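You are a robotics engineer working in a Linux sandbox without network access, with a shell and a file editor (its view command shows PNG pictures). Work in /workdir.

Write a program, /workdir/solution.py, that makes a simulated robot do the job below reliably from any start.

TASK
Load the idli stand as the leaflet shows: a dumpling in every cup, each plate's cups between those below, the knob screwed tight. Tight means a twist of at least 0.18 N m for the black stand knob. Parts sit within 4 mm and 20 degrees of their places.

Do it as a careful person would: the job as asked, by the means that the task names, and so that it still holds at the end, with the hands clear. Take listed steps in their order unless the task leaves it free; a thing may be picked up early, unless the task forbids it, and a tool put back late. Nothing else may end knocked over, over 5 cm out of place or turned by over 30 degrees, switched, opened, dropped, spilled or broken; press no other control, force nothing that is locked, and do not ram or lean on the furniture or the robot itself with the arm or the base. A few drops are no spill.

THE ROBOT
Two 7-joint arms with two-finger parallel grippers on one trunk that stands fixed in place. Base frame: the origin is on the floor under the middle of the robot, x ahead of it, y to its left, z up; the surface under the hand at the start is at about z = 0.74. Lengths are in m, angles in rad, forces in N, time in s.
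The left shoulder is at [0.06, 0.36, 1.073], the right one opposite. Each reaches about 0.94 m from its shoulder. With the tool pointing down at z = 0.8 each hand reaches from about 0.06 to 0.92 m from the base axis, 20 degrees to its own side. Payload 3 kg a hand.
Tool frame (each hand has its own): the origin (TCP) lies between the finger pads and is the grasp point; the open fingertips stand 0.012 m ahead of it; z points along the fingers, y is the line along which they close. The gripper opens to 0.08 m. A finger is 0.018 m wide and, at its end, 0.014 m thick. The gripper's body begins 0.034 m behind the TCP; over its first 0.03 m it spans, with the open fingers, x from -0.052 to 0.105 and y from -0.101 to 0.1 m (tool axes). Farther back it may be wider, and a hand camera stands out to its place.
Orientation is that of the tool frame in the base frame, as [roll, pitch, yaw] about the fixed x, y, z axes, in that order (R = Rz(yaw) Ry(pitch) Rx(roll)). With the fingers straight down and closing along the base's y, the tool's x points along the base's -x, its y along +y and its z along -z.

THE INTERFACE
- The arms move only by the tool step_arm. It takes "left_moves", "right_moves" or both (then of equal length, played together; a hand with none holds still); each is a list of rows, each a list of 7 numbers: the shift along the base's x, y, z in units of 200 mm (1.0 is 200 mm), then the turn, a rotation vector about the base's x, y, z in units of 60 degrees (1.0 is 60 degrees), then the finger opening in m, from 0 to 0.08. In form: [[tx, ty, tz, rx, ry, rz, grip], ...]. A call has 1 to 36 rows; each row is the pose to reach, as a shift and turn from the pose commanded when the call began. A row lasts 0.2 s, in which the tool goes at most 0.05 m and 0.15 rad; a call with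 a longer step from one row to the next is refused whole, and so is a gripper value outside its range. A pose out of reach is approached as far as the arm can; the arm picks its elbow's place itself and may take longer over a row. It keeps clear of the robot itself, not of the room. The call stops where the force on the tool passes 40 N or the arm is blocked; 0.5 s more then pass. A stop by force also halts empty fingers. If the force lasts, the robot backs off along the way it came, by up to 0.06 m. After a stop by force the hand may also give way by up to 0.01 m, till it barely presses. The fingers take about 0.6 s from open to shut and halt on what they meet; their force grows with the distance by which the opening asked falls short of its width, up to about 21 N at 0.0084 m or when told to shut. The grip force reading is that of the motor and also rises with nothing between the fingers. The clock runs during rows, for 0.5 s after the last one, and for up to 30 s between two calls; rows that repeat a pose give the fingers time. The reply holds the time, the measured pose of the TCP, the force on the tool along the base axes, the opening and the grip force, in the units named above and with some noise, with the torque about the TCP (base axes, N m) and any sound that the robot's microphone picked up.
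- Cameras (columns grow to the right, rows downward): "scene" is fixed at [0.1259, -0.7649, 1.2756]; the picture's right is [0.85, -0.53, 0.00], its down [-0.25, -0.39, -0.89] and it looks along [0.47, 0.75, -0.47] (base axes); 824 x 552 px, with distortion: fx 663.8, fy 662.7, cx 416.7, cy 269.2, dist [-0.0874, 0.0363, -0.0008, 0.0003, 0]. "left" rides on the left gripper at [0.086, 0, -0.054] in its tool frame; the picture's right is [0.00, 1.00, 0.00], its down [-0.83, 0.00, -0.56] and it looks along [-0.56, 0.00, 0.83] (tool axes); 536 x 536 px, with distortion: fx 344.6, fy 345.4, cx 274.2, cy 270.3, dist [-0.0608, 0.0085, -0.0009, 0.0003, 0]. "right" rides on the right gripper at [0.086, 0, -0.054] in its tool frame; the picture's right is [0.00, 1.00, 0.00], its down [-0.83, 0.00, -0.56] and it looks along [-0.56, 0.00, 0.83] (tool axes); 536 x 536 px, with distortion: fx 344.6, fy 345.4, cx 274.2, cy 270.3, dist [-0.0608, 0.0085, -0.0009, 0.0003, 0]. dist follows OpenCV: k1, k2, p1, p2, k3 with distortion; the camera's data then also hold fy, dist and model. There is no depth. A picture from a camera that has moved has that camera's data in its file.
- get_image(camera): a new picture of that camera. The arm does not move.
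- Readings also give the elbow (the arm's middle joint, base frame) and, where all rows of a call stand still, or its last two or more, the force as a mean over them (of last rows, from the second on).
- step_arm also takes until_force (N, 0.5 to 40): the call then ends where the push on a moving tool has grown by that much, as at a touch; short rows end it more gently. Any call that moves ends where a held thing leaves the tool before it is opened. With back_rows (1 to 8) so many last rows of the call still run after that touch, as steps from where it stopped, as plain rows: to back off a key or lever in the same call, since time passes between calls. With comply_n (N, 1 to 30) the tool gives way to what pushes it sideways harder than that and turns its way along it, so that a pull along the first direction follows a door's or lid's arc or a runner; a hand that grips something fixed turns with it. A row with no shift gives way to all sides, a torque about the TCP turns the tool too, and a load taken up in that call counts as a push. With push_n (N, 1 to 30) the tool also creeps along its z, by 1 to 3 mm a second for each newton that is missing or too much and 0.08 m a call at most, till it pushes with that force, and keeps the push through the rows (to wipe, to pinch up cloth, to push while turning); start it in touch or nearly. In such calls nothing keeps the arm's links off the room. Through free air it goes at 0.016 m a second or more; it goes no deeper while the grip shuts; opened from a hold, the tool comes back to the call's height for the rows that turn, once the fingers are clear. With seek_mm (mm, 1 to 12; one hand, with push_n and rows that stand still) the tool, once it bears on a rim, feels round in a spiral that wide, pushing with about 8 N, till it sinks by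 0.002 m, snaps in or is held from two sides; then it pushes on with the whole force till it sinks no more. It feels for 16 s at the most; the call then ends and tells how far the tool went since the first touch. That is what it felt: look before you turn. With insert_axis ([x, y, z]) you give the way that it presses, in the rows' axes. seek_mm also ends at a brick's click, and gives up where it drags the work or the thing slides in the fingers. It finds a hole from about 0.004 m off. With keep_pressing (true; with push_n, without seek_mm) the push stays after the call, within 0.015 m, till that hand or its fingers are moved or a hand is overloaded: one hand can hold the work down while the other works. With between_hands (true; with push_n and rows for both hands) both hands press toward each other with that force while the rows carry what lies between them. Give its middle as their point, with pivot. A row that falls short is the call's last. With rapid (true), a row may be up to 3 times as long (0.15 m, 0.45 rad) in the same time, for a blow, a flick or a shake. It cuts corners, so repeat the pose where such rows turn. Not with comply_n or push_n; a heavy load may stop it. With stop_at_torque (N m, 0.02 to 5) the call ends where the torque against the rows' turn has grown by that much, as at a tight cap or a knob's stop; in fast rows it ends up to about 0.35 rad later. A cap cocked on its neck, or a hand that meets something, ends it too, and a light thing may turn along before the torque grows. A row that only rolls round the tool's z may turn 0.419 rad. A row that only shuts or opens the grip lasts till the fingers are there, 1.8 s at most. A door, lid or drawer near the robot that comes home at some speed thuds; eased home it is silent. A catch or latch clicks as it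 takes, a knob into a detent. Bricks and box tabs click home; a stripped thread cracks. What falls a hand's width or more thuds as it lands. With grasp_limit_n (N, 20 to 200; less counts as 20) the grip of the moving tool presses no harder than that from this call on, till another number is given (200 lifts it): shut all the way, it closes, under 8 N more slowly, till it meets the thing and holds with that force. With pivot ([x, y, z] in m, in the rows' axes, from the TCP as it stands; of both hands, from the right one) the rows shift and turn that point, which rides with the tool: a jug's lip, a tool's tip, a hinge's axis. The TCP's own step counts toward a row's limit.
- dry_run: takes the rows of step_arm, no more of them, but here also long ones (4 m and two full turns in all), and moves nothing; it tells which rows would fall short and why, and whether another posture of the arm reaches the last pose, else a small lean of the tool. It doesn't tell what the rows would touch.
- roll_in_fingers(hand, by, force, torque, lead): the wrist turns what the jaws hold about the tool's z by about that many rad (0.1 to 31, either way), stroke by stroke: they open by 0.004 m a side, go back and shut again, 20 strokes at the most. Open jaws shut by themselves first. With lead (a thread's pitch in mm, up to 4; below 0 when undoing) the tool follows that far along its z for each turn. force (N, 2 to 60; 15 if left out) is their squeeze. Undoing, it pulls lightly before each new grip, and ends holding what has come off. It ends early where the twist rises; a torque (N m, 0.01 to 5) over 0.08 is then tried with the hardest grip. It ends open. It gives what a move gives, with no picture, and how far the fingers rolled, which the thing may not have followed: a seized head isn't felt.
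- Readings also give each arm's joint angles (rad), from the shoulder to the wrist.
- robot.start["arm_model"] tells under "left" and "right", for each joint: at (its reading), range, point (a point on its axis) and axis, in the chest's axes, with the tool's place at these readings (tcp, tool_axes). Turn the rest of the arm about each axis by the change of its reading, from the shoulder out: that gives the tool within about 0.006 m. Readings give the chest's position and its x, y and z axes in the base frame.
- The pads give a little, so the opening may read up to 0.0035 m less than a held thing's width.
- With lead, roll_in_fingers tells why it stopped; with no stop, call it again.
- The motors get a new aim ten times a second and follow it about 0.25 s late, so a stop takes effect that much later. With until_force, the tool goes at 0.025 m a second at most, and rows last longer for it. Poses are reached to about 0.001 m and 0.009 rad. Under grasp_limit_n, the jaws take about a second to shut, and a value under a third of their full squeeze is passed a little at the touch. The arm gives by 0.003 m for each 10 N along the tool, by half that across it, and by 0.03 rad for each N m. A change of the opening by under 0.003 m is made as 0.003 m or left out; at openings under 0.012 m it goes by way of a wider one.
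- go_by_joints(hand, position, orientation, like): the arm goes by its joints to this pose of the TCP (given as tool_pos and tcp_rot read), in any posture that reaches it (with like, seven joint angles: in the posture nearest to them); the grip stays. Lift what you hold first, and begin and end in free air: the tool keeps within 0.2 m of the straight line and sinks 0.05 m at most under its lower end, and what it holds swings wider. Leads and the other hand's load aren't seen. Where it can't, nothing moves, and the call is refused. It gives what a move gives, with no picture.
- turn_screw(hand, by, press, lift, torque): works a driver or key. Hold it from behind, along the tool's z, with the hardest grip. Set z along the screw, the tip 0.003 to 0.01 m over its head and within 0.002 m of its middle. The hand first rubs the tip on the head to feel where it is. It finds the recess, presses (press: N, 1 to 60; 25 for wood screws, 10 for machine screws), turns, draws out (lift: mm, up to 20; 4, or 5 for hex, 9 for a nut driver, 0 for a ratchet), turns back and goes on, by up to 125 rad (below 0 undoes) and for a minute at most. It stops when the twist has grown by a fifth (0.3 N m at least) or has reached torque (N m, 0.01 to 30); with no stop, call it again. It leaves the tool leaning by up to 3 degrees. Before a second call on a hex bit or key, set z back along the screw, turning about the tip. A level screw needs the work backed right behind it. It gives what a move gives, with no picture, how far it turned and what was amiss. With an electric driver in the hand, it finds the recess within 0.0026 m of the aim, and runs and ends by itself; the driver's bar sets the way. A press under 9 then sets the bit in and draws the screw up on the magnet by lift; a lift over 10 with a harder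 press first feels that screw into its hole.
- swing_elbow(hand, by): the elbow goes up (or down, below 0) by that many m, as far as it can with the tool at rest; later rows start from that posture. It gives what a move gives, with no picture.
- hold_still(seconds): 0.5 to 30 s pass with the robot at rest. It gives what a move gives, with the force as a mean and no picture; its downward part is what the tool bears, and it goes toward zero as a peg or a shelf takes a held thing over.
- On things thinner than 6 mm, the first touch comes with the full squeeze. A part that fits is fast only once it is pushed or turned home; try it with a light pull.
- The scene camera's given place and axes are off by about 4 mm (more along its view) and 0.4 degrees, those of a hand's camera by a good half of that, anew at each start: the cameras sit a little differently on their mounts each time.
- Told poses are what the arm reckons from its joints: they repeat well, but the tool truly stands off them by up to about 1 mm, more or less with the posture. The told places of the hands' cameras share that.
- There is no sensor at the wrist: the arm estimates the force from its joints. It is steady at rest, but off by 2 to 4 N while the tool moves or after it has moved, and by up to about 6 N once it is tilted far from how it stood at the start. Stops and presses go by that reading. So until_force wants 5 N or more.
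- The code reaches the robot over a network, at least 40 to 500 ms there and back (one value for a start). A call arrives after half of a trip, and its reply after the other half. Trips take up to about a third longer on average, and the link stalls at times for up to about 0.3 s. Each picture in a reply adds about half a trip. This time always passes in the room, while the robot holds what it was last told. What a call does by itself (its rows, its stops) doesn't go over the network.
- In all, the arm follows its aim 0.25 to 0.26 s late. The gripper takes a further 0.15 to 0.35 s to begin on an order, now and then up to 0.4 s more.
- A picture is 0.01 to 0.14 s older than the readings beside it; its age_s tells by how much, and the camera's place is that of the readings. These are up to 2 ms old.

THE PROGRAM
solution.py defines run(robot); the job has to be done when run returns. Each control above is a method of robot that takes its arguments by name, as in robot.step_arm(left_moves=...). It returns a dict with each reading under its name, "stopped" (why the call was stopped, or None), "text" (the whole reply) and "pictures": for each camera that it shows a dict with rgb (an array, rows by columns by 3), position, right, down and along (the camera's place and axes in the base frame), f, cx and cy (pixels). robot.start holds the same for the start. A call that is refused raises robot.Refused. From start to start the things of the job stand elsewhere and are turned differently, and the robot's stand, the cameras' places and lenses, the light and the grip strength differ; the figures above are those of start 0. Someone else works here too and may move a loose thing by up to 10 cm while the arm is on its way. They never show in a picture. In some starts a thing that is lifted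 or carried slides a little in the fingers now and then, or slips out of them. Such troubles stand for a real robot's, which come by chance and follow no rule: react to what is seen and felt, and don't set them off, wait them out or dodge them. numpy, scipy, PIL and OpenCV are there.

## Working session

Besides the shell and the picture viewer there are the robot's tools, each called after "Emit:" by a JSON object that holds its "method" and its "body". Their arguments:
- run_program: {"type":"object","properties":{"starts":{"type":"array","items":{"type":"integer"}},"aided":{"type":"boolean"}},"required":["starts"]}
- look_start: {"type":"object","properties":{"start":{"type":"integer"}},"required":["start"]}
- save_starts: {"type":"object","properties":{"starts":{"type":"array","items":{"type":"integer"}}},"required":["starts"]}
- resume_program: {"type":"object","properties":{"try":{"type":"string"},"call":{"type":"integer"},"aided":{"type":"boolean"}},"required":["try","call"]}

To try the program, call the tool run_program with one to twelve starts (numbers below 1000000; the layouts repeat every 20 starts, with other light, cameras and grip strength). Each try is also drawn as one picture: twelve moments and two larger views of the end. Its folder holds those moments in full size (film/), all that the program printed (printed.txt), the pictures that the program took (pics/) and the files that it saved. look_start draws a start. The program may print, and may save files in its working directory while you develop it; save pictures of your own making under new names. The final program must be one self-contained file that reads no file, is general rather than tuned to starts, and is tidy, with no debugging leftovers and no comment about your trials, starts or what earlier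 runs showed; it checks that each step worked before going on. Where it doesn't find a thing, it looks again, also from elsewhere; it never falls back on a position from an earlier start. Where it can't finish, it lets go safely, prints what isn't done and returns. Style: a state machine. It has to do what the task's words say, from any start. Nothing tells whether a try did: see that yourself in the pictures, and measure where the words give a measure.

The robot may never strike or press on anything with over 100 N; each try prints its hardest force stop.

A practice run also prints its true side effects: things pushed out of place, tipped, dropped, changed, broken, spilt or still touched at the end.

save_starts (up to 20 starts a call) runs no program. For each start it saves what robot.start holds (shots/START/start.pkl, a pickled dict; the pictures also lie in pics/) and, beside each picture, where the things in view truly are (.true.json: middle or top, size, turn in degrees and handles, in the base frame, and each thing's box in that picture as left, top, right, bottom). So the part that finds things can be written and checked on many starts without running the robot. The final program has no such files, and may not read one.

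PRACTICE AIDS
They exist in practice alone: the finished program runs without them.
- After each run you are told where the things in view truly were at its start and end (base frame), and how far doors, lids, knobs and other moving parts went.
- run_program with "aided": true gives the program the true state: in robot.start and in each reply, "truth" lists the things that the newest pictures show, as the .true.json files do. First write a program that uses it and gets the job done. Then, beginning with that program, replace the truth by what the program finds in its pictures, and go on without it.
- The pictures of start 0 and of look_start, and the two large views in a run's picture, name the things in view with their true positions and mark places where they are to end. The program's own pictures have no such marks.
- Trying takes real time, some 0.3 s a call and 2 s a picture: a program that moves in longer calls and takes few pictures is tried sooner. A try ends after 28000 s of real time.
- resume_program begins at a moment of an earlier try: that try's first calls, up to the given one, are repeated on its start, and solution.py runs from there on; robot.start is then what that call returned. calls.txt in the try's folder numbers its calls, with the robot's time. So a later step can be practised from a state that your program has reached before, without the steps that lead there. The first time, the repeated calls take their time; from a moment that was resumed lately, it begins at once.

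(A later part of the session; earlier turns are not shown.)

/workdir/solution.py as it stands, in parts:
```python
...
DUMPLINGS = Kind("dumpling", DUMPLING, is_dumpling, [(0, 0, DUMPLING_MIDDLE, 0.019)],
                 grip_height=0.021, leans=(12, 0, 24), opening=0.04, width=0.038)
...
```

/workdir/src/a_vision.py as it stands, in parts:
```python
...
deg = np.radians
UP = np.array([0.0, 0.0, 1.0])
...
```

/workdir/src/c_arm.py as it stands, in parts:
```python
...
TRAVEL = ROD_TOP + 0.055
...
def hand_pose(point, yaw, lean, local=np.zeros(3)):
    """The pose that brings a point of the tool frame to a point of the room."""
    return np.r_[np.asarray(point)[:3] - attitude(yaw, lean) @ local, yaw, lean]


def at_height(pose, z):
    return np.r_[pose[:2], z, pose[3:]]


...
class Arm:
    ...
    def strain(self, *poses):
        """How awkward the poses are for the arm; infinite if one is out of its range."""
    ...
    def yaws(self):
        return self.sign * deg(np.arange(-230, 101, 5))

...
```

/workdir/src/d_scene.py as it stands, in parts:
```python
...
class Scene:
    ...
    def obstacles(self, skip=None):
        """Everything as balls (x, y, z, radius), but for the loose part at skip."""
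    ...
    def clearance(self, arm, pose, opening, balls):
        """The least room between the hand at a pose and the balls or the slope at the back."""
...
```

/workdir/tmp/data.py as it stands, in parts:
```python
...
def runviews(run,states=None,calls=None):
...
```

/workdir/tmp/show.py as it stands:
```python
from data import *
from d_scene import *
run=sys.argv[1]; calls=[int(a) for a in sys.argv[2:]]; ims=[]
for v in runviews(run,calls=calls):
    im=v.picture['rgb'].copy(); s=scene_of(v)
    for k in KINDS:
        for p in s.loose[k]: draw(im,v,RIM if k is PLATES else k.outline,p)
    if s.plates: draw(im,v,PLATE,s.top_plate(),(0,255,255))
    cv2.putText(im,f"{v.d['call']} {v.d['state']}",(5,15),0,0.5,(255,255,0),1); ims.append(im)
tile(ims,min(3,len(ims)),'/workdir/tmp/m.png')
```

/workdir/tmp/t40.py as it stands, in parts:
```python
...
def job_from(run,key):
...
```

Emit:
{"method": "run_program", "body": {"starts": [17,18,19,20,21,22,23,24,25,26]}}

```text
start 17: the program ran to its end; ended at 1286 s after 597 calls; force stops 0; side effects: none; picture: runs/042_start17/film.png
truly, at the start (base frame, m): idli stand middle [0.538, -0.037, 0.826], turned -103.0 degrees; idli plate middle [0.481, 0.33, 0.756], turned -90.0 degrees; rice dumpling middle [0.533, 0.203, 0.761], turned -90.0 degrees; rice dumpling middle [0.608, 0.202, 0.761], turned -40.0 degrees; rice dumpling middle [0.683, 0.202, 0.761], turned 10.0 degrees; steel spacer middle [0.443, 0.201, 0.754], turned -90.0 degrees; idli plate middle [0.472, -0.385, 0.756], turned -73.0 degrees; rice dumpling middle [0.52, -0.257, 0.761], turned -68.0 degrees; rice dumpling middle [0.595, -0.255, 0.761], turned -18.0 degrees; rice dumpling middle [0.67, -0.252, 0.761], turned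 32.0 degrees; steel spacer middle [0.43, -0.258, 0.754], turned -88.0 degrees; idli plate middle [0.655, 0.329, 0.756], turned -60.0 degrees; rice dumpling middle [0.532, 0.133, 0.761], turned -50.0 degrees; rice dumpling middle [0.607, 0.132, 0.761], turned 0.0 degrees; rice dumpling middle [0.682, 0.132, 0.761], turned 50.0 degrees; steel spacer middle [0.638, -0.028, 0.75], turned 179.0 degrees
truly, at the end (base frame, m): idli stand middle [0.54, -0.037, 0.826], turned -107.0 degrees; idli plate middle [0.54, -0.036, 0.77], turned -95.0 degrees; rice dumpling middle [0.563, -0.074, 0.897], turned -121.0 degrees; rice dumpling middle [0.498, -0.037, 0.897], turned -62.0 degrees; rice dumpling middle [0.563, 0.001, 0.897], turned -60.0 degrees; idli plate middle [0.54, -0.037, 0.81], turned -36.0 degrees; rice dumpling middle [0.582, -0.038, 0.857], turned -51.0 degrees; rice dumpling middle [0.516, -0.001, 0.857], turned 63.0 degrees; idli plate middle [0.54, -0.036, 0.89], turned -150.0 degrees; idli plate middle [0.54, -0.037, 0.85], turned -89.0 degrees; black stand knob middle [0.54, -0.037, 0.916], turned -149.0 degrees; red tray middle [0.557, -0.309, 0.746], turned -88.0 degrees
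approach: the left arm stopped: the pose was not reached

start 18: the program ran to its end; ended at 1321 s after 556 calls; force stops 0; side effects: none; picture: runs/042_start18/film.png
truly, at the start (base frame, m): idli stand middle [0.576, 0.038, 0.826], turned -87.0 degrees; idli plate middle [0.478, 0.422, 0.756], turned -93.0 degrees; rice dumpling middle [0.524, 0.293, 0.761], turned -93.0 degrees; rice dumpling middle [0.599, 0.289, 0.761], turned -43.0 degrees; rice dumpling middle [0.674, 0.286, 0.761], turned 7.0 degrees; steel spacer middle [0.434, 0.295, 0.754], turned -93.0 degrees; idli plate middle [0.47, -0.286, 0.756], turned -75.0 degrees; rice dumpling middle [0.522, -0.159, 0.761], turned -70.0 degrees; rice dumpling middle [0.597, -0.159, 0.761], turned -20.0 degrees; rice dumpling middle [0.672, -0.159, 0.761], turned 30.0 degrees; steel spacer middle [0.432, -0.157, 0.754], turned -90.0 degrees; idli plate middle [0.652, 0.414, 0.756], turned -63.0 degrees; rice dumpling middle [0.521, 0.223, 0.761], turned -53.0 degrees; rice dumpling middle [0.615, 0.201, 0.761], turned -15.0 degrees; rice dumpling middle [0.684, 0.211, 0.761], turned -84.0 degrees; steel spacer middle [0.448, 0.197, 0.754], turned -129.0 degrees
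truly, at the end (base frame, m): idli stand middle [0.575, 0.033, 0.826], turned -91.0 degrees; idli plate middle [0.575, 0.034, 0.81], turned -36.0 degrees; rice dumpling middle [0.6, 0.068, 0.817], turned -58.0 degrees; rice dumpling middle [0.531, 0.037, 0.817], turned 163.0 degrees; rice dumpling middle [0.592, -0.007, 0.897], turned -26.0 degrees; idli plate middle [0.576, 0.033, 0.89], turned -37.0 degrees; rice dumpling middle [0.549, -0.001, 0.857], turned 95.0 degrees; rice dumpling middle [0.618, 0.029, 0.857], turned -46.0 degrees; rice dumpling middle [0.532, 0.038, 0.897], turned 50.0 degrees; steel spacer middle [0.575, 0.034, 0.872], turned -135.0 degrees; idli plate middle [0.575, 0.033, 0.77], turned -95.0 degrees; rice dumpling middle [0.557, 0.073, 0.777], turned 66.0 degrees; rice dumpling middle [0.551, -0.002, 0.777], turned -90.0 degrees; rice dumpling middle [0.592, -0.007, 0.817], turned -110.0 degrees; idli plate middle [0.576, 0.034, 0.85], turned -97.0 degrees; rice dumpling middle [0.602, 0.068, 0.897], turned 63.0 degrees

start 19: the program ran to its end; ended at 1776 s after 833 calls; force stops 0; side effects: none; picture: runs/042_start19/film.png
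truly, at the start (base frame, m): idli stand middle [0.436, 0.042, 0.826], turned -90.0 degrees; idli plate middle [0.357, 0.427, 0.756], turned -86.0 degrees; rice dumpling middle [0.417, 0.303, 0.761], turned -86.0 degrees; rice dumpling middle [0.492, 0.308, 0.761], turned -36.0 degrees; rice dumpling middle [0.567, 0.313, 0.761], turned 14.0 degrees; steel spacer middle [0.327, 0.295, 0.754], turned -86.0 degrees; idli plate middle [0.382, -0.287, 0.756], turned -75.0 degrees; rice dumpling middle [0.433, -0.16, 0.761], turned -70.0 degrees; rice dumpling middle [0.508, -0.159, 0.761], turned -20.0 degrees; rice dumpling middle [0.583, -0.159, 0.761], turned 30.0 degrees; steel spacer middle [0.343, -0.158, 0.754], turned -90.0 degrees; idli plate middle [0.531, 0.438, 0.756], turned -56.0 degrees; rice dumpling middle [0.422, 0.233, 0.761], turned -46.0 degrees; rice dumpling middle [0.496, 0.238, 0.761], turned 4.0 degrees; rice dumpling middle [0.571, 0.243, 0.761], turned 54.0 degrees; steel spacer middle [0.585, 0.146, 0.75], turned 109.0 degrees
truly, at the end (base frame, m): idli stand middle [0.433, 0.041, 0.826], turned -90.0 degrees; idli plate middle [0.433, 0.041, 0.77], turned -90.0 degrees; rice dumpling middle [0.455, 0.078, 0.817], turned -2.0 degrees; rice dumpling middle [0.39, 0.04, 0.817], turned -135.0 degrees; idli plate middle [0.433, 0.041, 0.85], turned -90.0 degrees; rice dumpling middle [0.454, 0.076, 0.897], turned 5.0 degrees; rice dumpling middle [0.391, 0.04, 0.897], turned 61.0 degrees; idli plate middle [0.433, 0.041, 0.81], turned -30.0 degrees; rice dumpling middle [0.412, 0.077, 0.777], turned -130.0 degrees; idli plate middle [0.433, 0.041, 0.89], turned -29.0 degrees; rice dumpling middle [0.412, 0.077, 0.857], turned -135.0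 degrees; black stand knob middle [0.342, -0.095, 0.758], turned -90.0 degrees; red tray middle [0.449, 0.358, 0.746], turned -86.0 degrees
approach: no dumpling is seen where it can be gripped
approach: no dumpling is seen where it can be gripped
approach: no dumpling is seen where it can be gripped
approach: no dumpling is seen where it can be gripped
approach: no dumpling is seen where it can be gripped
approach: no dumpling is seen where it can be gripped
approach: no dumpling is seen where it can be gripped
approach: no dumpling is seen where it can be gripped
approach: no dumpling is seen where it can be gripped
approach: no dumpling is seen where it can be gripped
approach: no dumpling is seen where it can be gripped
approach: no dumpling is seen where it can be gripped
approach: no dumpling is seen where it can be gripped
approach: no dumpling is seen where it can be gripped
approach: no dumpling is seen where it can be gripped
approach: no dumpling is seen where it can be gripped
approach: no dumpling is seen where it can be gripped
approach: no dumpling is seen where it can be gripped
approach: no dumpling is seen where it can be gripped
approach: no dumpling is seen where it can be gripped
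approach: no dumpling is seen where it can be gripped
Not done: the stand holds 4 of 4 plates, 11 of 12 dumplings and 3 of 3 spacers; the knob is not tight.

start 20: the program ran to its end; ended at 1307 s after 630 calls; force stops 0; side effects: none; picture: runs/042_start20/film.png
truly, at the start (base frame, m): idli stand middle [0.54, 0.061, 0.826], turned -84.0 degrees; idli plate middle [0.47, 0.426, 0.756], turned -90.0 degrees; rice dumpling middle [0.522, 0.299, 0.761], turned -90.0 degrees; rice dumpling middle [0.597, 0.299, 0.761], turned -40.0 degrees; rice dumpling middle [0.672, 0.299, 0.761], turned 10.0 degrees; steel spacer middle [0.432, 0.297, 0.754], turned -90.0 degrees; idli plate middle [0.47, -0.286, 0.756], turned -75.0 degrees; rice dumpling middle [0.522, -0.159, 0.761], turned -70.0 degrees; rice dumpling middle [0.597, -0.159, 0.761], turned -20.0 degrees; rice dumpling middle [0.672, -0.159, 0.761], turned 30.0 degrees; steel spacer middle [0.432, -0.157, 0.754], turned -90.0 degrees; idli plate middle [0.644, 0.426, 0.756], turned -60.0 degrees; rice dumpling middle [0.522, 0.229, 0.761], turned -50.0 degrees; rice dumpling middle [0.597, 0.229, 0.761], turned 0.0 degrees; rice dumpling middle [0.672, 0.229, 0.761], turned 50.0 degrees; steel spacer middle [0.437, 0.146, 0.75], turned 112.0 degrees
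truly, at the end (base frame, m): idli stand middle [0.541, 0.058, 0.826], turned -86.0 degrees; idli plate middle [0.541, 0.058, 0.77], turned -93.0 degrees; rice dumpling middle [0.499, 0.06, 0.817], turned 162.0 degrees; rice dumpling middle [0.566, 0.093, 0.817], turned -15.0 degrees; rice dumpling middle [0.584, 0.053, 0.857], turned -19.0 degrees; idli plate middle [0.541, 0.058, 0.81], turned -34.0 degrees; rice dumpling middle [0.567, 0.095, 0.897], turned -61.0 degrees; rice dumpling middle [0.499, 0.062, 0.897], turned -8.0 degrees; rice dumpling middle [0.561, 0.019, 0.897], turned 101.0 degrees; steel spacer middle [0.541, 0.058, 0.872], turned -80.0 degrees; idli plate middle [0.541, 0.058, 0.85], turned -96.0 degrees; rice dumpling middle [0.522, 0.095, 0.777], turned 157.0 degrees; idli plate middle [0.542, 0.058, 0.89], turned -34.0 degrees; rice dumpling middle [0.516, 0.023, 0.857], turned 41.0 degrees; rice dumpling middle [0.524, 0.096, 0.857], turned 161.0 degrees; black stand knob middle [0.541, 0.058, 0.916], turned 130.0 degrees
grip: the fingers met something on the way down to the dumpling
grip: the fingers met something on the way down to the dumpling

start 21: the program ran to its end; ended at 1120 s after 577 calls; force stops 0; side effects: none; picture: runs/042_start21/film.png
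truly, at the start (base frame, m): idli stand middle [0.596, 0.13, 0.826], turned -105.0 degrees; idli plate middle [0.478, 0.471, 0.756], turned -90.0 degrees; rice dumpling middle [0.529, 0.344, 0.761], turned -90.0 degrees; rice dumpling middle [0.604, 0.344, 0.761], turned -40.0 degrees; rice dumpling middle [0.679, 0.344, 0.761], turned 10.0 degrees; steel spacer middle [0.439, 0.342, 0.754], turned -90.0 degrees; idli plate middle [0.47, -0.24, 0.756], turned -73.0 degrees; rice dumpling middle [0.518, -0.112, 0.761], turned -68.0 degrees; rice dumpling middle [0.593, -0.11, 0.761], turned -18.0 degrees; rice dumpling middle [0.668, -0.108, 0.761], turned 32.0 degrees; steel spacer middle [0.428, -0.112, 0.754], turned -88.0 degrees; idli plate middle [0.652, 0.471, 0.756], turned -60.0 degrees; rice dumpling middle [0.529, 0.274, 0.761], turned -50.0 degrees; rice dumpling middle [0.604, 0.274, 0.761], turned 0.0 degrees; rice dumpling middle [0.679, 0.274, 0.761], turned 50.0 degrees; steel spacer middle [0.484, 0.068, 0.75], turned -144.0 degrees
truly, at the end (base frame, m): idli stand middle [0.599, 0.131, 0.826], turned -115.0 degrees; idli plate middle [0.599, 0.131, 0.81], turned -41.0 degrees; rice dumpling middle [0.629, 0.164, 0.817], turned -76.0 degrees; rice dumpling middle [0.615, 0.089, 0.817], turned -85.0 degrees; rice dumpling middle [0.556, 0.14, 0.817], turned -146.0 degrees; steel spacer middle [0.599, 0.131, 0.832], turned -101.0 degrees; idli plate middle [0.599, 0.131, 0.89], turned -163.0 degrees; rice dumpling middle [0.628, 0.163, 0.897], turned 89.0 degrees; rice dumpling middle [0.558, 0.142, 0.897], turned -22.0 degrees; rice dumpling middle [0.613, 0.086, 0.897], turned 84.0 degrees; steel spacer middle [0.599, 0.131, 0.872],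 turned -70.0 degrees; idli plate middle [0.598, 0.131, 0.77], turned -101.0 degrees; rice dumpling middle [0.571, 0.095, 0.777], turned -110.0 degrees; rice dumpling middle [0.584, 0.174, 0.777], turned 150.0 degrees; idli plate middle [0.599, 0.131, 0.85], turned 18.0 degrees; rice dumpling middle [0.643, 0.12, 0.857], turned -106.0 degrees

start 22: the program ran to its end; ended at 1180 s after 593 calls; force stops 0; side effects: none; picture: runs/042_start22/film.png
truly, at the start (base frame, m): idli stand middle [0.514, 0.046, 0.826], turned -90.0 degrees; idli plate middle [0.42, 0.425, 0.756], turned -89.0 degrees; rice dumpling middle [0.474, 0.299, 0.761], turned -89.0 degrees; rice dumpling middle [0.549, 0.3, 0.761], turned -39.0 degrees; rice dumpling middle [0.624, 0.301, 0.761], turned 11.0 degrees; steel spacer middle [0.384, 0.296, 0.754], turned -89.0 degrees; idli plate middle [0.422, -0.294, 0.756], turned -73.0 degrees; rice dumpling middle [0.47, -0.165, 0.761], turned -68.0 degrees; rice dumpling middle [0.545, -0.163, 0.761], turned -18.0 degrees; rice dumpling middle [0.62, -0.161, 0.761], turned 32.0 degrees; steel spacer middle [0.38, -0.166, 0.754], turned -88.0 degrees; idli plate middle [0.594, 0.428, 0.756], turned -59.0 degrees; rice dumpling middle [0.486, 0.212, 0.761], turned 123.0 degrees; rice dumpling middle [0.55, 0.23, 0.761], turned 1.0 degrees; rice dumpling middle [0.621, 0.218, 0.761], turned 36.0 degrees; steel spacer middle [0.41, 0.055, 0.75], turned 136.0 degrees
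truly, at the end (base frame, m): idli stand middle [0.517, 0.043, 0.826], turned -98.0 degrees; idli plate middle [0.517, 0.043, 0.89], turned -47.0 degrees; rice dumpling middle [0.474, 0.056, 0.897], turned -120.0 degrees; rice dumpling middle [0.526, 0.001, 0.897], turned -37.0 degrees; rice dumpling middle [0.549, 0.072, 0.897], turned 31.0 degrees; idli plate middle [0.517, 0.043, 0.85], turned -107.0 degrees; rice dumpling middle [0.508, 0.085, 0.857], turned -24.0 degrees; rice dumpling middle [0.485, 0.014, 0.857], turned -149.0 degrees; idli plate middle [0.517, 0.043, 0.77], turned -98.0 degrees; rice dumpling middle [0.502, 0.084, 0.777], turned 115.0 degrees; idli plate middle [0.518, 0.043, 0.81], turned -46.0 degrees; rice dumpling middle [0.477, 0.055, 0.817], turned -167.0 degrees; black stand knob middle [0.517, 0.043, 0.916], turned 13.0 degrees; red tray middle [0.509, 0.352, 0.746], turned -89.0 degrees
grip: the fingers met something on the way down to the dumpling

start 23: the program ran to its end; ended at 1214 s after 574 calls; force stops 0; side effects: none; picture: runs/042_start23/film.png
truly, at the start (base frame, m): idli stand middle [0.538, 0.02, 0.826], turned -100.0 degrees; idli plate middle [0.402, 0.369, 0.756], turned -89.0 degrees; rice dumpling middle [0.455, 0.243, 0.761], turned -89.0 degrees; rice dumpling middle [0.53, 0.244, 0.761], turned -39.0 degrees; rice dumpling middle [0.605, 0.244, 0.761], turned 11.0 degrees; steel spacer middle [0.365, 0.24, 0.754], turned -89.0 degrees; idli plate middle [0.42, -0.328, 0.756], turned -79.0 degrees; rice dumpling middle [0.481, -0.205, 0.761], turned -74.0 degrees; rice dumpling middle [0.556, -0.211, 0.761], turned -24.0 degrees; rice dumpling middle [0.63, -0.216,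 0.761], turned 26.0 degrees; steel spacer middle [0.391, -0.197, 0.754], turned -94.0 degrees; idli plate middle [0.576, 0.371, 0.756], turned -59.0 degrees; rice dumpling middle [0.456, 0.173, 0.761], turned -49.0 degrees; rice dumpling middle [0.531, 0.174, 0.761], turned 1.0 degrees; rice dumpling middle [0.606, 0.174, 0.761], turned 51.0 degrees; steel spacer middle [0.441, 0.033, 0.75], turned 165.0 degrees
truly, at the end (base frame, m): idli stand middle [0.534, 0.021, 0.826], turned -104.0 degrees; idli plate middle [0.534, 0.021, 0.89], turned -133.0 degrees; rice dumpling middle [0.543, 0.064, 0.897], turned -140.0 degrees; rice dumpling middle [0.565, -0.009, 0.897], turned -60.0 degrees; rice dumpling middle [0.493, 0.008, 0.897], turned -10.0 degrees; idli plate middle [0.534, 0.02, 0.85], turned -72.0 degrees; rice dumpling middle [0.575, 0.034, 0.857], turned -61.0 degrees; rice dumpling middle [0.503, 0.05, 0.857], turned 65.0 degrees; rice dumpling middle [0.525, -0.021, 0.857], turned -60.0 degrees; idli plate middle [0.534, 0.021, 0.77], turned -82.0 degrees; rice dumpling middle [0.506, 0.054, 0.777], turned 146.0 degrees; rice dumpling middle [0.518, -0.02, 0.777], turned -40.0 degrees; rice dumpling middle [0.577, 0.027, 0.777], turned 116.0 degrees; idli plate middle [0.535, 0.02, 0.81], turned -19.0 degrees; rice dumpling middle [0.492, 0.011, 0.817], turned 72.0 degrees; rice dumpling middle [0.564, -0.013, 0.817], turned 30.0 degrees

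start 24: the program ran to its end; ended at 1185 s after 560 calls; force stops 0; side effects: none; picture: runs/042_start24/film.png
truly, at the start (base frame, m): idli stand middle [0.485, 0.162, 0.826], turned -93.0 degrees; idli plate middle [0.37, 0.526, 0.756], turned -90.0 degrees; rice dumpling middle [0.422, 0.399, 0.761], turned -90.0 degrees; rice dumpling middle [0.497, 0.399, 0.761], turned -40.0 degrees; rice dumpling middle [0.572, 0.399, 0.761], turned 10.0 degrees; steel spacer middle [0.332, 0.397, 0.754], turned -90.0 degrees; idli plate middle [0.368, -0.18, 0.756], turned -73.0 degrees; rice dumpling middle [0.417, -0.052, 0.761], turned -68.0 degrees; rice dumpling middle [0.492, -0.05, 0.761], turned -18.0 degrees; rice dumpling middle [0.567, -0.048, 0.761], turned 32.0 degrees; steel spacer middle [0.327, -0.052, 0.754], turned -88.0 degrees; idli plate middle [0.544, 0.526, 0.756], turned -60.0 degrees; rice dumpling middle [0.422, 0.329, 0.761], turned -50.0 degrees; rice dumpling middle [0.497, 0.329, 0.761], turned 0.0 degrees; rice dumpling middle [0.572, 0.329, 0.761], turned 50.0 degrees; steel spacer middle [0.383, 0.256, 0.75], turned 165.0 degrees
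truly, at the end (base frame, m): idli plate middle [0.488, 0.159, 0.81], turned -154.0 degrees; rice dumpling middle [0.507, 0.119, 0.897], turned -26.0 degrees; idli plate middle [0.489, 0.159, 0.89], turned -35.0 degrees; rice dumpling middle [0.447, 0.162, 0.897], turned -69.0 degrees; rice dumpling middle [0.465, 0.122, 0.857], turned 159.0 degrees; rice dumpling middle [0.515, 0.194, 0.897], turned 47.0 degrees; idli plate middle [0.488, 0.159, 0.77], turned -93.0 degrees; idli plate middle [0.489, 0.158, 0.85], turned 25.0 degrees; rice dumpling middle [0.472, 0.196, 0.857], turned 31.0 degrees; black stand knob middle [0.488, 0.159, 0.916], turned -141.0 degrees; red tray middle [0.457, 0.452, 0.746], turned -90.0 degrees

start 25: the program ran to its end; ended at 1165 s after 572 calls; force stops 0; side effects: none; picture: runs/042_start25/film.png
truly, at the start (base frame, m): idli stand middle [0.487, 0.059, 0.826], turned -94.0 degrees; idli plate middle [0.37, 0.426, 0.756], turned -90.0 degrees; rice dumpling middle [0.422, 0.299, 0.761], turned -90.0 degrees; rice dumpling middle [0.497, 0.299, 0.761], turned -40.0 degrees; rice dumpling middle [0.572, 0.299, 0.761], turned 10.0 degrees; steel spacer middle [0.332, 0.297, 0.754], turned -90.0 degrees; idli plate middle [0.382, -0.289, 0.756], turned -74.0 degrees; rice dumpling middle [0.433, -0.161, 0.761], turned -69.0 degrees; rice dumpling middle [0.508, -0.161, 0.761], turned -19.0 degrees; rice dumpling middle [0.583, -0.16, 0.761], turned 31.0 degrees; steel spacer middle [0.343, -0.16, 0.754], turned -89.0 degrees; idli plate middle [0.544, 0.426, 0.756], turned -60.0 degrees; rice dumpling middle [0.404, 0.218, 0.761], turned -48.0 degrees; rice dumpling middle [0.495, 0.21, 0.761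], turned -25.0 degrees; rice dumpling middle [0.572, 0.229, 0.761], turned 50.0 degrees; steel spacer middle [0.371, 0.081, 0.75], turned 46.0 degrees
truly, at the end (base frame, m): idli stand middle [0.486, 0.06, 0.826], turned -101.0 degrees; idli plate middle [0.486, 0.06, 0.89], turned -160.0 degrees; rice dumpling middle [0.5, 0.02, 0.897], turned -119.0 degrees; rice dumpling middle [0.443, 0.068, 0.897], turned -79.0 degrees; rice dumpling middle [0.513, 0.095, 0.897], turned 35.0 degrees; steel spacer middle [0.486, 0.06, 0.872], turned -99.0 degrees; idli plate middle [0.485, 0.06, 0.85], turned -99.0 degrees; rice dumpling middle [0.469, 0.099, 0.857], turned -23.0 degrees; rice dumpling middle [0.526, 0.052, 0.857], turned -23.0 degrees; rice dumpling middle [0.457, 0.025, 0.857], turned -144.0 degrees; idli plate middle [0.485, 0.06, 0.77], turned -97.0 degrees; rice dumpling middle [0.459, 0.025, 0.777], turned -120.0 degrees; rice dumpling middle [0.528, 0.055, 0.777], turned -52.0 degrees; rice dumpling middle [0.468, 0.102, 0.777], turned 153.0 degrees; steel spacer middle [0.486, 0.06, 0.792], turned 37.0 degrees; idli plate middle [0.486, 0.059, 0.81], turned -39.0 degrees

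start 26: the program ran to its end; ended at 1351 s after 664 calls; force stops 0; side effects: none; picture: runs/042_start26/film.png
truly, at the start (base frame, m): idli stand middle [0.553, -0.052, 0.826], turned -96.0 degrees; idli plate middle [0.45, 0.328, 0.756], turned -88.0 degrees; rice dumpling middle [0.506, 0.202, 0.761], turned -88.0 degrees; rice dumpling middle [0.581, 0.205, 0.761], turned -38.0 degrees; rice dumpling middle [0.656, 0.207, 0.761], turned 12.0 degrees; steel spacer middle [0.416, 0.198, 0.754], turned -88.0 degrees; idli plate middle [0.477, -0.381, 0.756], turned -77.0 degrees; rice dumpling middle [0.533, -0.256, 0.761], turned -72.0 degrees; rice dumpling middle [0.608, -0.258, 0.761], turned -22.0 degrees; rice dumpling middle [0.683, -0.261, 0.761], turned 28.0 degrees; steel spacer middle [0.443, -0.251, 0.754], turned -92.0 degrees; idli plate middle [0.624, 0.333, 0.756], turned -58.0 degrees; rice dumpling middle [0.525, 0.126, 0.761], turned -27.0 degrees; rice dumpling middle [0.583, 0.135, 0.761], turned 2.0 degrees; rice dumpling middle [0.658, 0.137, 0.761], turned 52.0 degrees; steel spacer middle [0.443, 0.166, 0.754], turned -97.0 degrees
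truly, at the end (base frame, m): idli stand middle [0.555, -0.054, 0.826], turned -105.0 degrees; idli plate middle [0.554, -0.054, 0.85], turned -102.0 degrees; rice dumpling middle [0.54, -0.012, 0.857], turned 119.0 degrees; rice dumpling middle [0.567, -0.096, 0.897], turned -26.0 degrees; idli plate middle [0.554, -0.054, 0.81], turned -41.0 degrees; rice dumpling middle [0.512, -0.046, 0.817], turned 62.0 degrees; rice dumpling middle [0.512, -0.043, 0.897], turned -9.0 degrees; rice dumpling middle [0.584, -0.022, 0.897], turned 38.0 degrees; idli plate middle [0.554, -0.054, 0.77], turned -100.0 degrees; rice dumpling middle [0.527, -0.087, 0.777], turned -139.0 degrees; rice dumpling middle [0.54, -0.014, 0.777], turned -174.0 degrees; idli plate middle [0.555, -0.054, 0.89], turned -43.0 degrees; rice dumpling middle [0.569, -0.095, 0.817], turned -116.0 degrees; black stand knob middle [0.555, -0.054, 0.916], turned -152.0 degrees; red tray middle [0.566, -0.31, 0.746], turned -92.0 degrees; red tray middle [0.539, 0.256, 0.746], turned -88.0 degrees
grip: the fingers met something on the way down to the dumpling
grip: the fingers met something on the way down to the dumpling
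grip: the left arm stopped: stopped in row 4 (left hand): the held thing left the tool; the commanded pose is now the measured one
```

```bash
cd /workdir; python tmp/sum.py 42
```

```text
== 042_start17 cpu 279
 plate yaws [0.2, -0.7, 6.1, 7.3]
 pokes 8
 dumpling gaps [35.5, 35.5, 35.5, 35.9, 35.1, 35.5, 35.5, 35.5, 35.5, 35.5, 35.5, 35.5] force 0.8 2.0
 wedge peaks [5.5, 6.4, 7.1, 2.9, 5.8, 5.6, 5.0, 6.4, 4.2, 4.9, 4.8, 7.6]
 held 0.5712 0.7656 squeeze [34.0]
 twist n 26 mean8 [0.03, 0.02, 0.04, 0.1, 0.2] 0.2616 z 929.8 927.5
    142   ! approach step_arm None ['left hand out of reach, approached as far as the arm can: row 23 (row 23: the arm is stretched; short by 0.003 m and 0.122 rad)'] [([0.3, -0.1, -0.7], 0.032, 0.0, 0.9
    143   ! approach step_arm None ['left hand out of reach, approached as far as the arm can: row 1 (row 1: the arm is stretched; short by 0.003 m and 0.07 rad)'] [([-0.9, -0.4, -1.5], 0.032, 0.1, 0.964
    143 TROUBLE approach: the left arm stopped: the pose was not reached
== 042_start18 cpu 200
 plate yaws [-0.0, -1.0, -1.4, -1.7]
 pokes 8
 dumpling gaps [35.4, 35.4, 35.4, 35.0, 35.7, 35.4, 36.0, 36.0, 35.4, 35.4, 35.4, 35.4] force 0.1 1.9
 wedge peaks [4.8, 4.2, 5.1, 5.1, 8.2, 3.9, 5.5, 7.7, 2.6, 6.4, 4.1, 9.6]
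 held 0.2325 0.7371 squeeze [29.8]
 twist n 22 mean8 [0.03, 0.07, 0.12, 0.2] 0.2526 z 929.2 928.6
== 042_start19 cpu 686
 plate yaws [0.3, 0.2, 0.4, 1.3]
 pokes 7
 dumpling gaps [35.7, 35.3, 35.3, 35.3, 35.3, 35.3, 35.7, 35.3, 35.3, 35.3, 35.3] force 0.6 2.8
 wedge peaks [3.4, 7.9, 2.8, 5.1, 9.0, 7.5, 7.1, 5.0, 4.3, 3.9, 3.8]
 held 0.2218 0.7616 squeeze [38.1]
    445 TROUBLE approach: no dumpling is seen where it can be gripped
    465 TROUBLE approach: no dumpling is seen where it can be gripped
    484 TROUBLE approach: no dumpling is seen where it can be gripped
    503 TROUBLE approach: no dumpling is seen where it can be gripped
    522 TROUBLE approach: no dumpling is seen where it can be gripped
    541 TROUBLE approach: no dumpling is seen where it can be gripped
    561 TROUBLE approach: no dumpling is seen where it can be gripped
    581 TROUBLE approach: no dumpling is seen where it can be gripped
    600 TROUBLE approach: no dumpling is seen where it can be gripped
    619 TROUBLE approach: no dumpling is seen where it can be gripped
    638 TROUBLE approach: no dumpling is seen where it can be gripped
    657 TROUBLE approach: no dumpling is seen where it can be gripped
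    677 TROUBLE approach: no dumpling is seen where it can be gripped
    697 TROUBLE approach: no dumpling is seen where it can be gripped
    716 TROUBLE approach: no dumpling is seen where it can be gripped
    735 TROUBLE approach: no dumpling is seen where it can be gripped
    754 TROUBLE approach: no dumpling is seen where it can be gripped
    773 TROUBLE approach: no dumpling is seen where it can be gripped
    793 TROUBLE approach: no dumpling is seen where it can be gripped
    813 TROUBLE approach: no dumpling is seen where it can be gripped
    832 TROUBLE approach: no dumpling is seen where it can be gripped
== 042_start20 cpu 255
 plate yaws [-0.1, -1.1, -1.7, -1.9]
 pokes 8
 dumpling gaps [36.0, 36.3, 35.7, 35.4, 35.4, 35.7, 36.0, 35.1, 35.7, 35.4, 35.4, 35.4] force 0.6 4.4
 wedge peaks [2.9, 5.9, 5.9, 5.1, 4.8, 6.7, 4.6, 4.2, 7.2, 5.9, 8.1, 9.0]
 held 0.4473 0.7736 squeeze [34.6]
 twist n 28 mean8 [0.06, 0.07, 0.08, 0.09, 0.16, 0.27] 0.2701 z 929.8 929.3
    193 TROUBLE grip: the fingers met something on the way down to the dumpling
    228 TROUBLE grip: the fingers met something on the way down to the dumpling
== 042_start21 cpu 189
 plate yaws [-0.2, -0.4, -1.1, -1.9]
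 pokes 12
 dumpling gaps [35.6, 35.4, 35.4, 35.4, 35.6, 35.4, 35.4, 35.6, 36.1, 35.4, 35.5, 35.2] force 0.2 4.3
 wedge peaks [9.2, 4.9, 4.3, 7.1, 9.5, 6.1, 7.6, 8.6, 7.8, 4.5, 5.4, 5.4]
 held 0.3756 0.7365 squeeze [36.2]
 twist n 23 mean8 [0.09, 0.08, 0.14, 0.18] 0.3078 z 929.8 929.6
== 042_start22 cpu 222
 plate yaws [-0.1, -7.8, -7.7, -7.8]
 pokes 8
 dumpling gaps [35.5, 35.5, 35.5, 35.5, 35.4, 36.0, 35.4, 35.5, 35.5, 35.9, 35.7, 35.4] force 0.8 3.3
 wedge peaks [6.8, 6.5, 5.9, 5.5, 7.9, 5.1, 6.3, 6.5, 6.3, 3.0, 6.9, 5.8]
 held 0.4859 0.8088 squeeze [36.0]
 twist n 24 mean8 [0.04, 0.11, 0.17, 0.19, 0.26] 0.2583 z 931.5 930.0
    241 TROUBLE grip: the fingers met something on the way down to the dumpling
== 042_start23 cpu 210
 plate yaws [12.1, 15.8, 22.3, 21.6]
 pokes 8
 dumpling gaps [35.5, 35.5, 35.5, 35.5, 35.5, 35.2, 35.5, 35.5, 35.5, 35.2, 35.2, 35.5] force 0.7 1.9
 wedge peaks [4.1, 3.0, 3.2, 3.9, 5.0, 2.5, 4.1, 4.4, 3.8, 2.5, 3.1, 2.8]
 held 0.4999 0.8493 squeeze [35.0]
 twist n 19 mean8 [0.02, 0.05, 0.18] 0.2692 z 930.8 930.3
== 042_start24 cpu 205
 plate yaws [0.1, -0.7, -0.7, -0.7]
 pokes 8
 dumpling gaps [36.0, 35.1, 35.3, 35.5, 35.3, 35.7, 35.3, 35.7, 35.3, 35.2, 35.5, 35.2] force 0.8 2.9
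 wedge peaks [7.2, 4.3, 4.0, 6.9, 5.3, 8.8, 2.3, 6.7, 5.0, 7.2, 4.4, 6.6]
 held 0.4654 0.8416 squeeze [36.1]
 twist n 23 mean8 [0.02, 0.06, 0.14, 0.24] 0.2588 z 930.0 929.2
== 042_start25 cpu 212
 plate yaws [-0.1, -1.3, -0.7, -0.4]
 pokes 8
 dumpling gaps [35.2, 35.5, 35.2, 35.5, 35.5, 35.5, 35.0, 35.2, 35.2, 35.5, 35.2, 35.5] force 0.6 2.0
 wedge peaks [7.0, 8.8, 4.2, 7.3, 8.8, 5.7, 3.3, 4.3, 3.1, 8.6, 4.3, 3.5]
 held 0.5796 0.8303 squeeze [35.1]
 twist n 27 mean8 [0.01, 0.06, 0.1, 0.14, 0.22] 0.2594 z 930.9 929.2
== 042_start26 cpu 305
 plate yaws [0.2, -0.3, -0.3, -1.4]
 pokes 8
 dumpling gaps [35.4, 35.4, 35.4, 36.0, 35.1, 35.4, 35.4, 35.1, 36.0, 36.0, 35.7, 35.7] force 0.9 4.6
 wedge peaks [6.7, 8.7, 7.5, 7.6, 6.1, 7.4, 6.8, 6.5, 9.5, 9.2, 7.1, 6.9]
 held 0.3354 0.8126 squeeze [44.8]
 twist n 24 mean8 [0.02, 0.08, 0.14, 0.2, 0.27] 0.2678 z 930.1 929.1
     80 TROUBLE grip: the fingers met something on the way down to the dumpling
    140 TROUBLE grip: the fingers met something on the way down to the dumpling
    218   ! grip step_arm stopped in row 4 (left hand): the held thing left the tool; the commanded pose is now the measured one [] [([-2.3, 1.9, -0.5], 0.0, 34.8, 0.8418)]
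    218 TROUBLE grip: the left arm stopped: stopped in row 4 (left hand): the held thing left the tool; the commanded pose is now the measured one
```

```bash
cd /workdir; f(){ awk -v a=$2 -v b=$3 '$1>=a && $1<=b' runs/042_start$1/log.txt | grep -v ' q ' | cut -c1-200; echo; }; f 19 420 470; grep -h 'survey' runs/042_start19/log.txt | head -3; grep -h -B2 'TROUBLE grip: the fingers' runs/042_*/log.txt | cut -c1-200; grep -h ' wedge \[' runs/042_start26/log.txt runs/042_start23/log.txt; f 17 138 146
```

```text
 422 inspect dumpling dz -0.6889 yaw 62.22 at [435 40.4] [0.666] [0.814 0.141 0.185] off [3.77 0 0] collar 0.1052 knob 0.2943 1000
 424 approach dumpling right [0.585 -0.16 0.744 0] [20 12] 20 [-2.85 1.17 0 0]
 435 wedge [-0.2 -0.7 -0.2 1.4 3.8 2.6 0.4]
 435 grip dumpling 0.0353 0.0364 0.8 1.2 [0.66 -0.803 0.789]
 438 held 0.6495 0.0353 0.8 [0.39 0.285]
 438 cup 1 0.01346 [45 12] [-0.12 1.33 0]
 445 inspect dumpling dz -1.036 yaw 61.59 at [434 40.1] [0.798] [0.819 0.907 0.191] off [2.97 1.2 0] collar 0.04546 knob 0.2856 1100
 445 TROUBLE approach: no dumpling is seen where it can be gripped
 455   ! survey go_by_joints None [] []
 463 survey {'plate': 0, 'spacer': 0, 'dumpling': 1, 'knob': 1, 'toppled spacer': 0} [0.43 0.0407 0.74] 0.6589
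 465 inspect None dz -0.3622 yaw 61.49 at [434 40.5] [0.732] [0.812 0.9 0.172] off [2.76 1.42 0] collar 0.2295 knob 0.2643 1100
 465 TROUBLE approach: no dumpling is seen where it can be gripped

  45 survey {'plate': 4, 'spacer': 3, 'dumpling': 12, 'knob': 1, 'toppled spacer': 0} [0.435 0.0409 0.74] 0.6589
 455   ! survey go_by_joints None [] []
 463 survey {'plate': 0, 'spacer': 0, 'dumpling': 1, 'knob': 1, 'toppled spacer': 0} [0.43 0.0407 0.74] 0.6589
 180 q right [0.326 0.347 0.382 1.81 -0.311 1.04 -1.33]
 183 approach dumpling right [0.522 -0.0905 0.743 0] [-55 12] -55 [0.404 0.878 0 0]
 193 TROUBLE grip: the fingers met something on the way down to the dumpling
--
 216 q left [0.408 0.072 0.182 2.14 0.077 1.05 0.543]
 218 approach dumpling left [0.522 0.3 0.744 0] [-5 12] -5 [0.21 -1.02 0 0]
 228 TROUBLE grip: the fingers met something on the way down to the dumpling
--
 228 q left [0.384 0.024 0.241 2.19 0.052 1.06 0.335]
 230 approach dumpling left [0.548 0.301 0.744 0] [-5 12] -5 [1.44 -1.06 0 0]
 241 TROUBLE grip: the fingers met something on the way down to the dumpling
--
  67 q left [0.492 0.326 0.216 1.9 -0.108 1.06 -0.112]
  70 approach dumpling left [0.525 0.128 0.743 0] [-25 12] -25 [0.688 -1.06 0 0]
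  80 TROUBLE grip: the fingers met something on the way down to the dumpling
--
 126 q right [0.363 0.154 0.183 2.14 -0.091 0.988 -0.274]
 129 approach dumpling right [0.611 -0.189 0.744 0] [25 12] 25 [-0.761 0.64 0 0]
 140 TROUBLE grip: the fingers met something on the way down to the dumpling
 116 wedge [-0.3 1.2 2 3.8 6.7 6.6 3.3]
 176 wedge [-1.8 -1.4 0.2 3.5 5.2 8.7 3.2]
 200 wedge [-0.4 2.2 2.7 3.2 5 7.5 4.5]
 297 wedge [0 -0.7 1.1 2.6 5.1 7.6 3.8]
 320 wedge [-0.3 -0.2 0.4 3.1 3.8 6.1 2.5]
 343 wedge [0.7 1.3 1.2 2.8 4.4 7.4 4]
 406 wedge [-3.4 -1.1 -0.9 1.7 2.7 6.8 3.1]
 429 wedge [1.8 1.3 1.5 2.5 5.4 6.5 3.7]
 452 wedge [-0.6 0.5 1.3 1.2 5.7 8.6 9.5]
 518 wedge [-1.2 -0.7 0.3 2.4 4.2 6.9 9.2]
 541 wedge [0.7 0.1 -1.6 1.2 3.8 7.1 4.7]
 565 wedge [-0.1 0.2 1 2.1 4 6.9 3]
  81 wedge [0 0 1.9 3.1 4.1 1.8 1.7]
 105 wedge [1.2 0.4 1.3 2.8 3 0.8 1.8]
 129 wedge [0.2 0.5 1.2 3.2 1.4 1.1 2.9]
 196 wedge [-0.4 0.2 1.6 2.5 3.9 3.1 2.6]
 219 wedge [-0.6 -0.9 1 2.4 5 1.1 1]
 242 wedge [-0.5 -1.5 -1.1 0.5 2.5 2.1 0.5]
 323 wedge [0.2 0 0.5 2.3 4.1 2.2 0.2]
 346 wedge [1 1.5 1.6 3.2 4.4 4.2 2.7]
 369 wedge [1.1 0.4 0.8 2.4 3.8 3.2 2.7]
 432 wedge [-0.4 -0.6 0.4 2.5 2 1.5 1.2]
 455 wedge [0 0 1 1.6 3.1 0.7 1.1]
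 478 wedge [-0.5 -0.5 0 2.8 1.2 1.4 1.9]
 140 inspect dumpling dz -1.002 yaw 0.09902 at [536 -39.6] [0.848] [0.862 0.753 0.7] off [3.48 3.43 3.78] collar 0.06 knob -0.04327 1110
 142   ! approach step_arm None ['left hand out of reach, approached as far as the arm can: row 23 (row 23: the arm is stretched; short by 0.003 m and 0.122 rad)'] [([0.3, -0.1, -0.7], 0.032, 0.0, 0.9
 143   ! approach step_arm None ['left hand out of reach, approached as far as the arm can: row 1 (row 1: the arm is stretched; short by 0.003 m and 0.07 rad)'] [([-0.9, -0.4, -1.5], 0.032, 0.1, 0.964
 143 TROUBLE approach: the left arm stopped: the pose was not reached
```

```bash
cd /workdir/tmp; grep -c . ../runs/042_start19/log.txt; python - <<'EOF'
from data import *
print([(v.d['call'],v.d['side']) for v in runviews('042_start19',states=['survey']) if v.d['call']<470])
EOF
```

```text
236
[(30, 'right'), (32, 'right'), (34, 'right'), (36, 'right'), (39, 'left'), (41, 'left'), (43, 'left'), (45, 'left'), (447, 'right'), (449, 'right'), (451, 'right'), (453, 'right'), (457, 'left'), (459, 'left'), (461, 'left'), (463, 'left'), (467, 'left'), (469, 'left')]
```

```bash
cd /workdir/tmp; python show.py 042_start19 445 449 451 457 461 465; python - <<'EOF'
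from t40 import *
j=job_from('042_start19',(465,'approach')); s=j.scene; print(s.stand,s.back,{k.name:v for k,v in s.loose.items()})
src=s.loose[DUMPLINGS][0]; balls=s.obstacles(skip=src)
for arm in j.arms:
  for lean in (0,12,24,38):
    o=[]
    for yaw in arm.yaws()[::3]:
        g=hand_pose(src[:3]+0.021*UP,yaw,deg(lean)); st=arm.strain(g,at_height(g,arm.table+TRAVEL))
        if np.isfinite(st): o.append('%d:%.0f'%(np.degrees(yaw),s.clearance(arm,g,0.04,balls)*1e3))
    print(arm.side,lean,*o)
EOF
```

```text
[0.43370508 0.04054025 0.74008735 0.         0.         0.        ] 0.6588896257833375 {'plate': [], 'spacer': [], 'dumpling': [array([ 0.43319261, -0.090913  ,  0.74408735,  0.        ,  0.        ,
        0.        ])], 'knob': [array([ 0.34311589, -0.09724172,  0.74408735,  0.        ,  0.        ,
        0.        ])], 'toppled spacer': []}
left 0 -230:-6 -215:-6 -200:-6 -185:-6 -170:-6 -155:-6 -140:-6 -125:-6 -110:-6 -95:-6 -80:-6 -65:-6 -50:-6 -35:-6 -20:-6 -5:-6 10:-6 25:-6 40:-6 55:-6
left 12 -230:-22 -215:-28 -200:-24 -185:-15 -170:-6 -155:-6 -140:-6 -125:-6 -110:-6 -95:-6 -80:-6 -65:-6 -50:-6 -35:-6 -20:-6 -5:-6 10:-6 25:-6 40:-6 55:-6
left 24 -230:-6 -215:-6 -200:-6 -185:-6 -170:-6 -155:-6 -140:-2 -125:-6 -110:-6 -95:-6 -80:-6 -65:-6 -50:-6 -35:-6 -20:-6 -5:-6 10:-6 25:-6 40:-6 55:-6 70:-6 85:-6
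left 38 -185:-6 -170:-6 -155:-6 -140:6 -125:0 -110:-2 -95:1 -80:-1 -65:-1 -50:3 -35:-1 -20:-6 -5:-6 10:-6 25:-6 40:-6 55:-11 70:-11 85:-11
right 0 230:-6 215:-6 200:-6 185:-6 170:-6 155:-6 140:-6 125:-6 110:-6 95:-4 80:-5 65:-6 50:-6 35:-6 20:-6 5:-6 -10:-6 -25:-6 -40:-6 -55:-6 -70:-6
right 12 215:-6 200:-6 185:-6 170:-6 155:-6 140:-6 125:-6 110:-6 95:-6 80:-6 65:-6 50:-6 35:-6 20:-6 5:-6 -10:-6 -25:-6 -40:-6 -55:-6 -70:-6 -85:-6
right 24 185:-6 170:-6 155:-6 140:-6 125:-6 110:-6 95:-6 80:-6 65:-6 50:-6 35:-6 20:-6 5:-6 -10:-6 -25:-6 -40:-2 -55:-6 -70:-6 -85:-6 -100:-6
right 38 155:-6 140:-7 125:-16 110:-19 95:-19 80:-11 65:-6 50:-6 35:-6 20:-6 5:-6 -10:-6 -25:-6 -40:8 -55:0 -70:-2 -85:1
```

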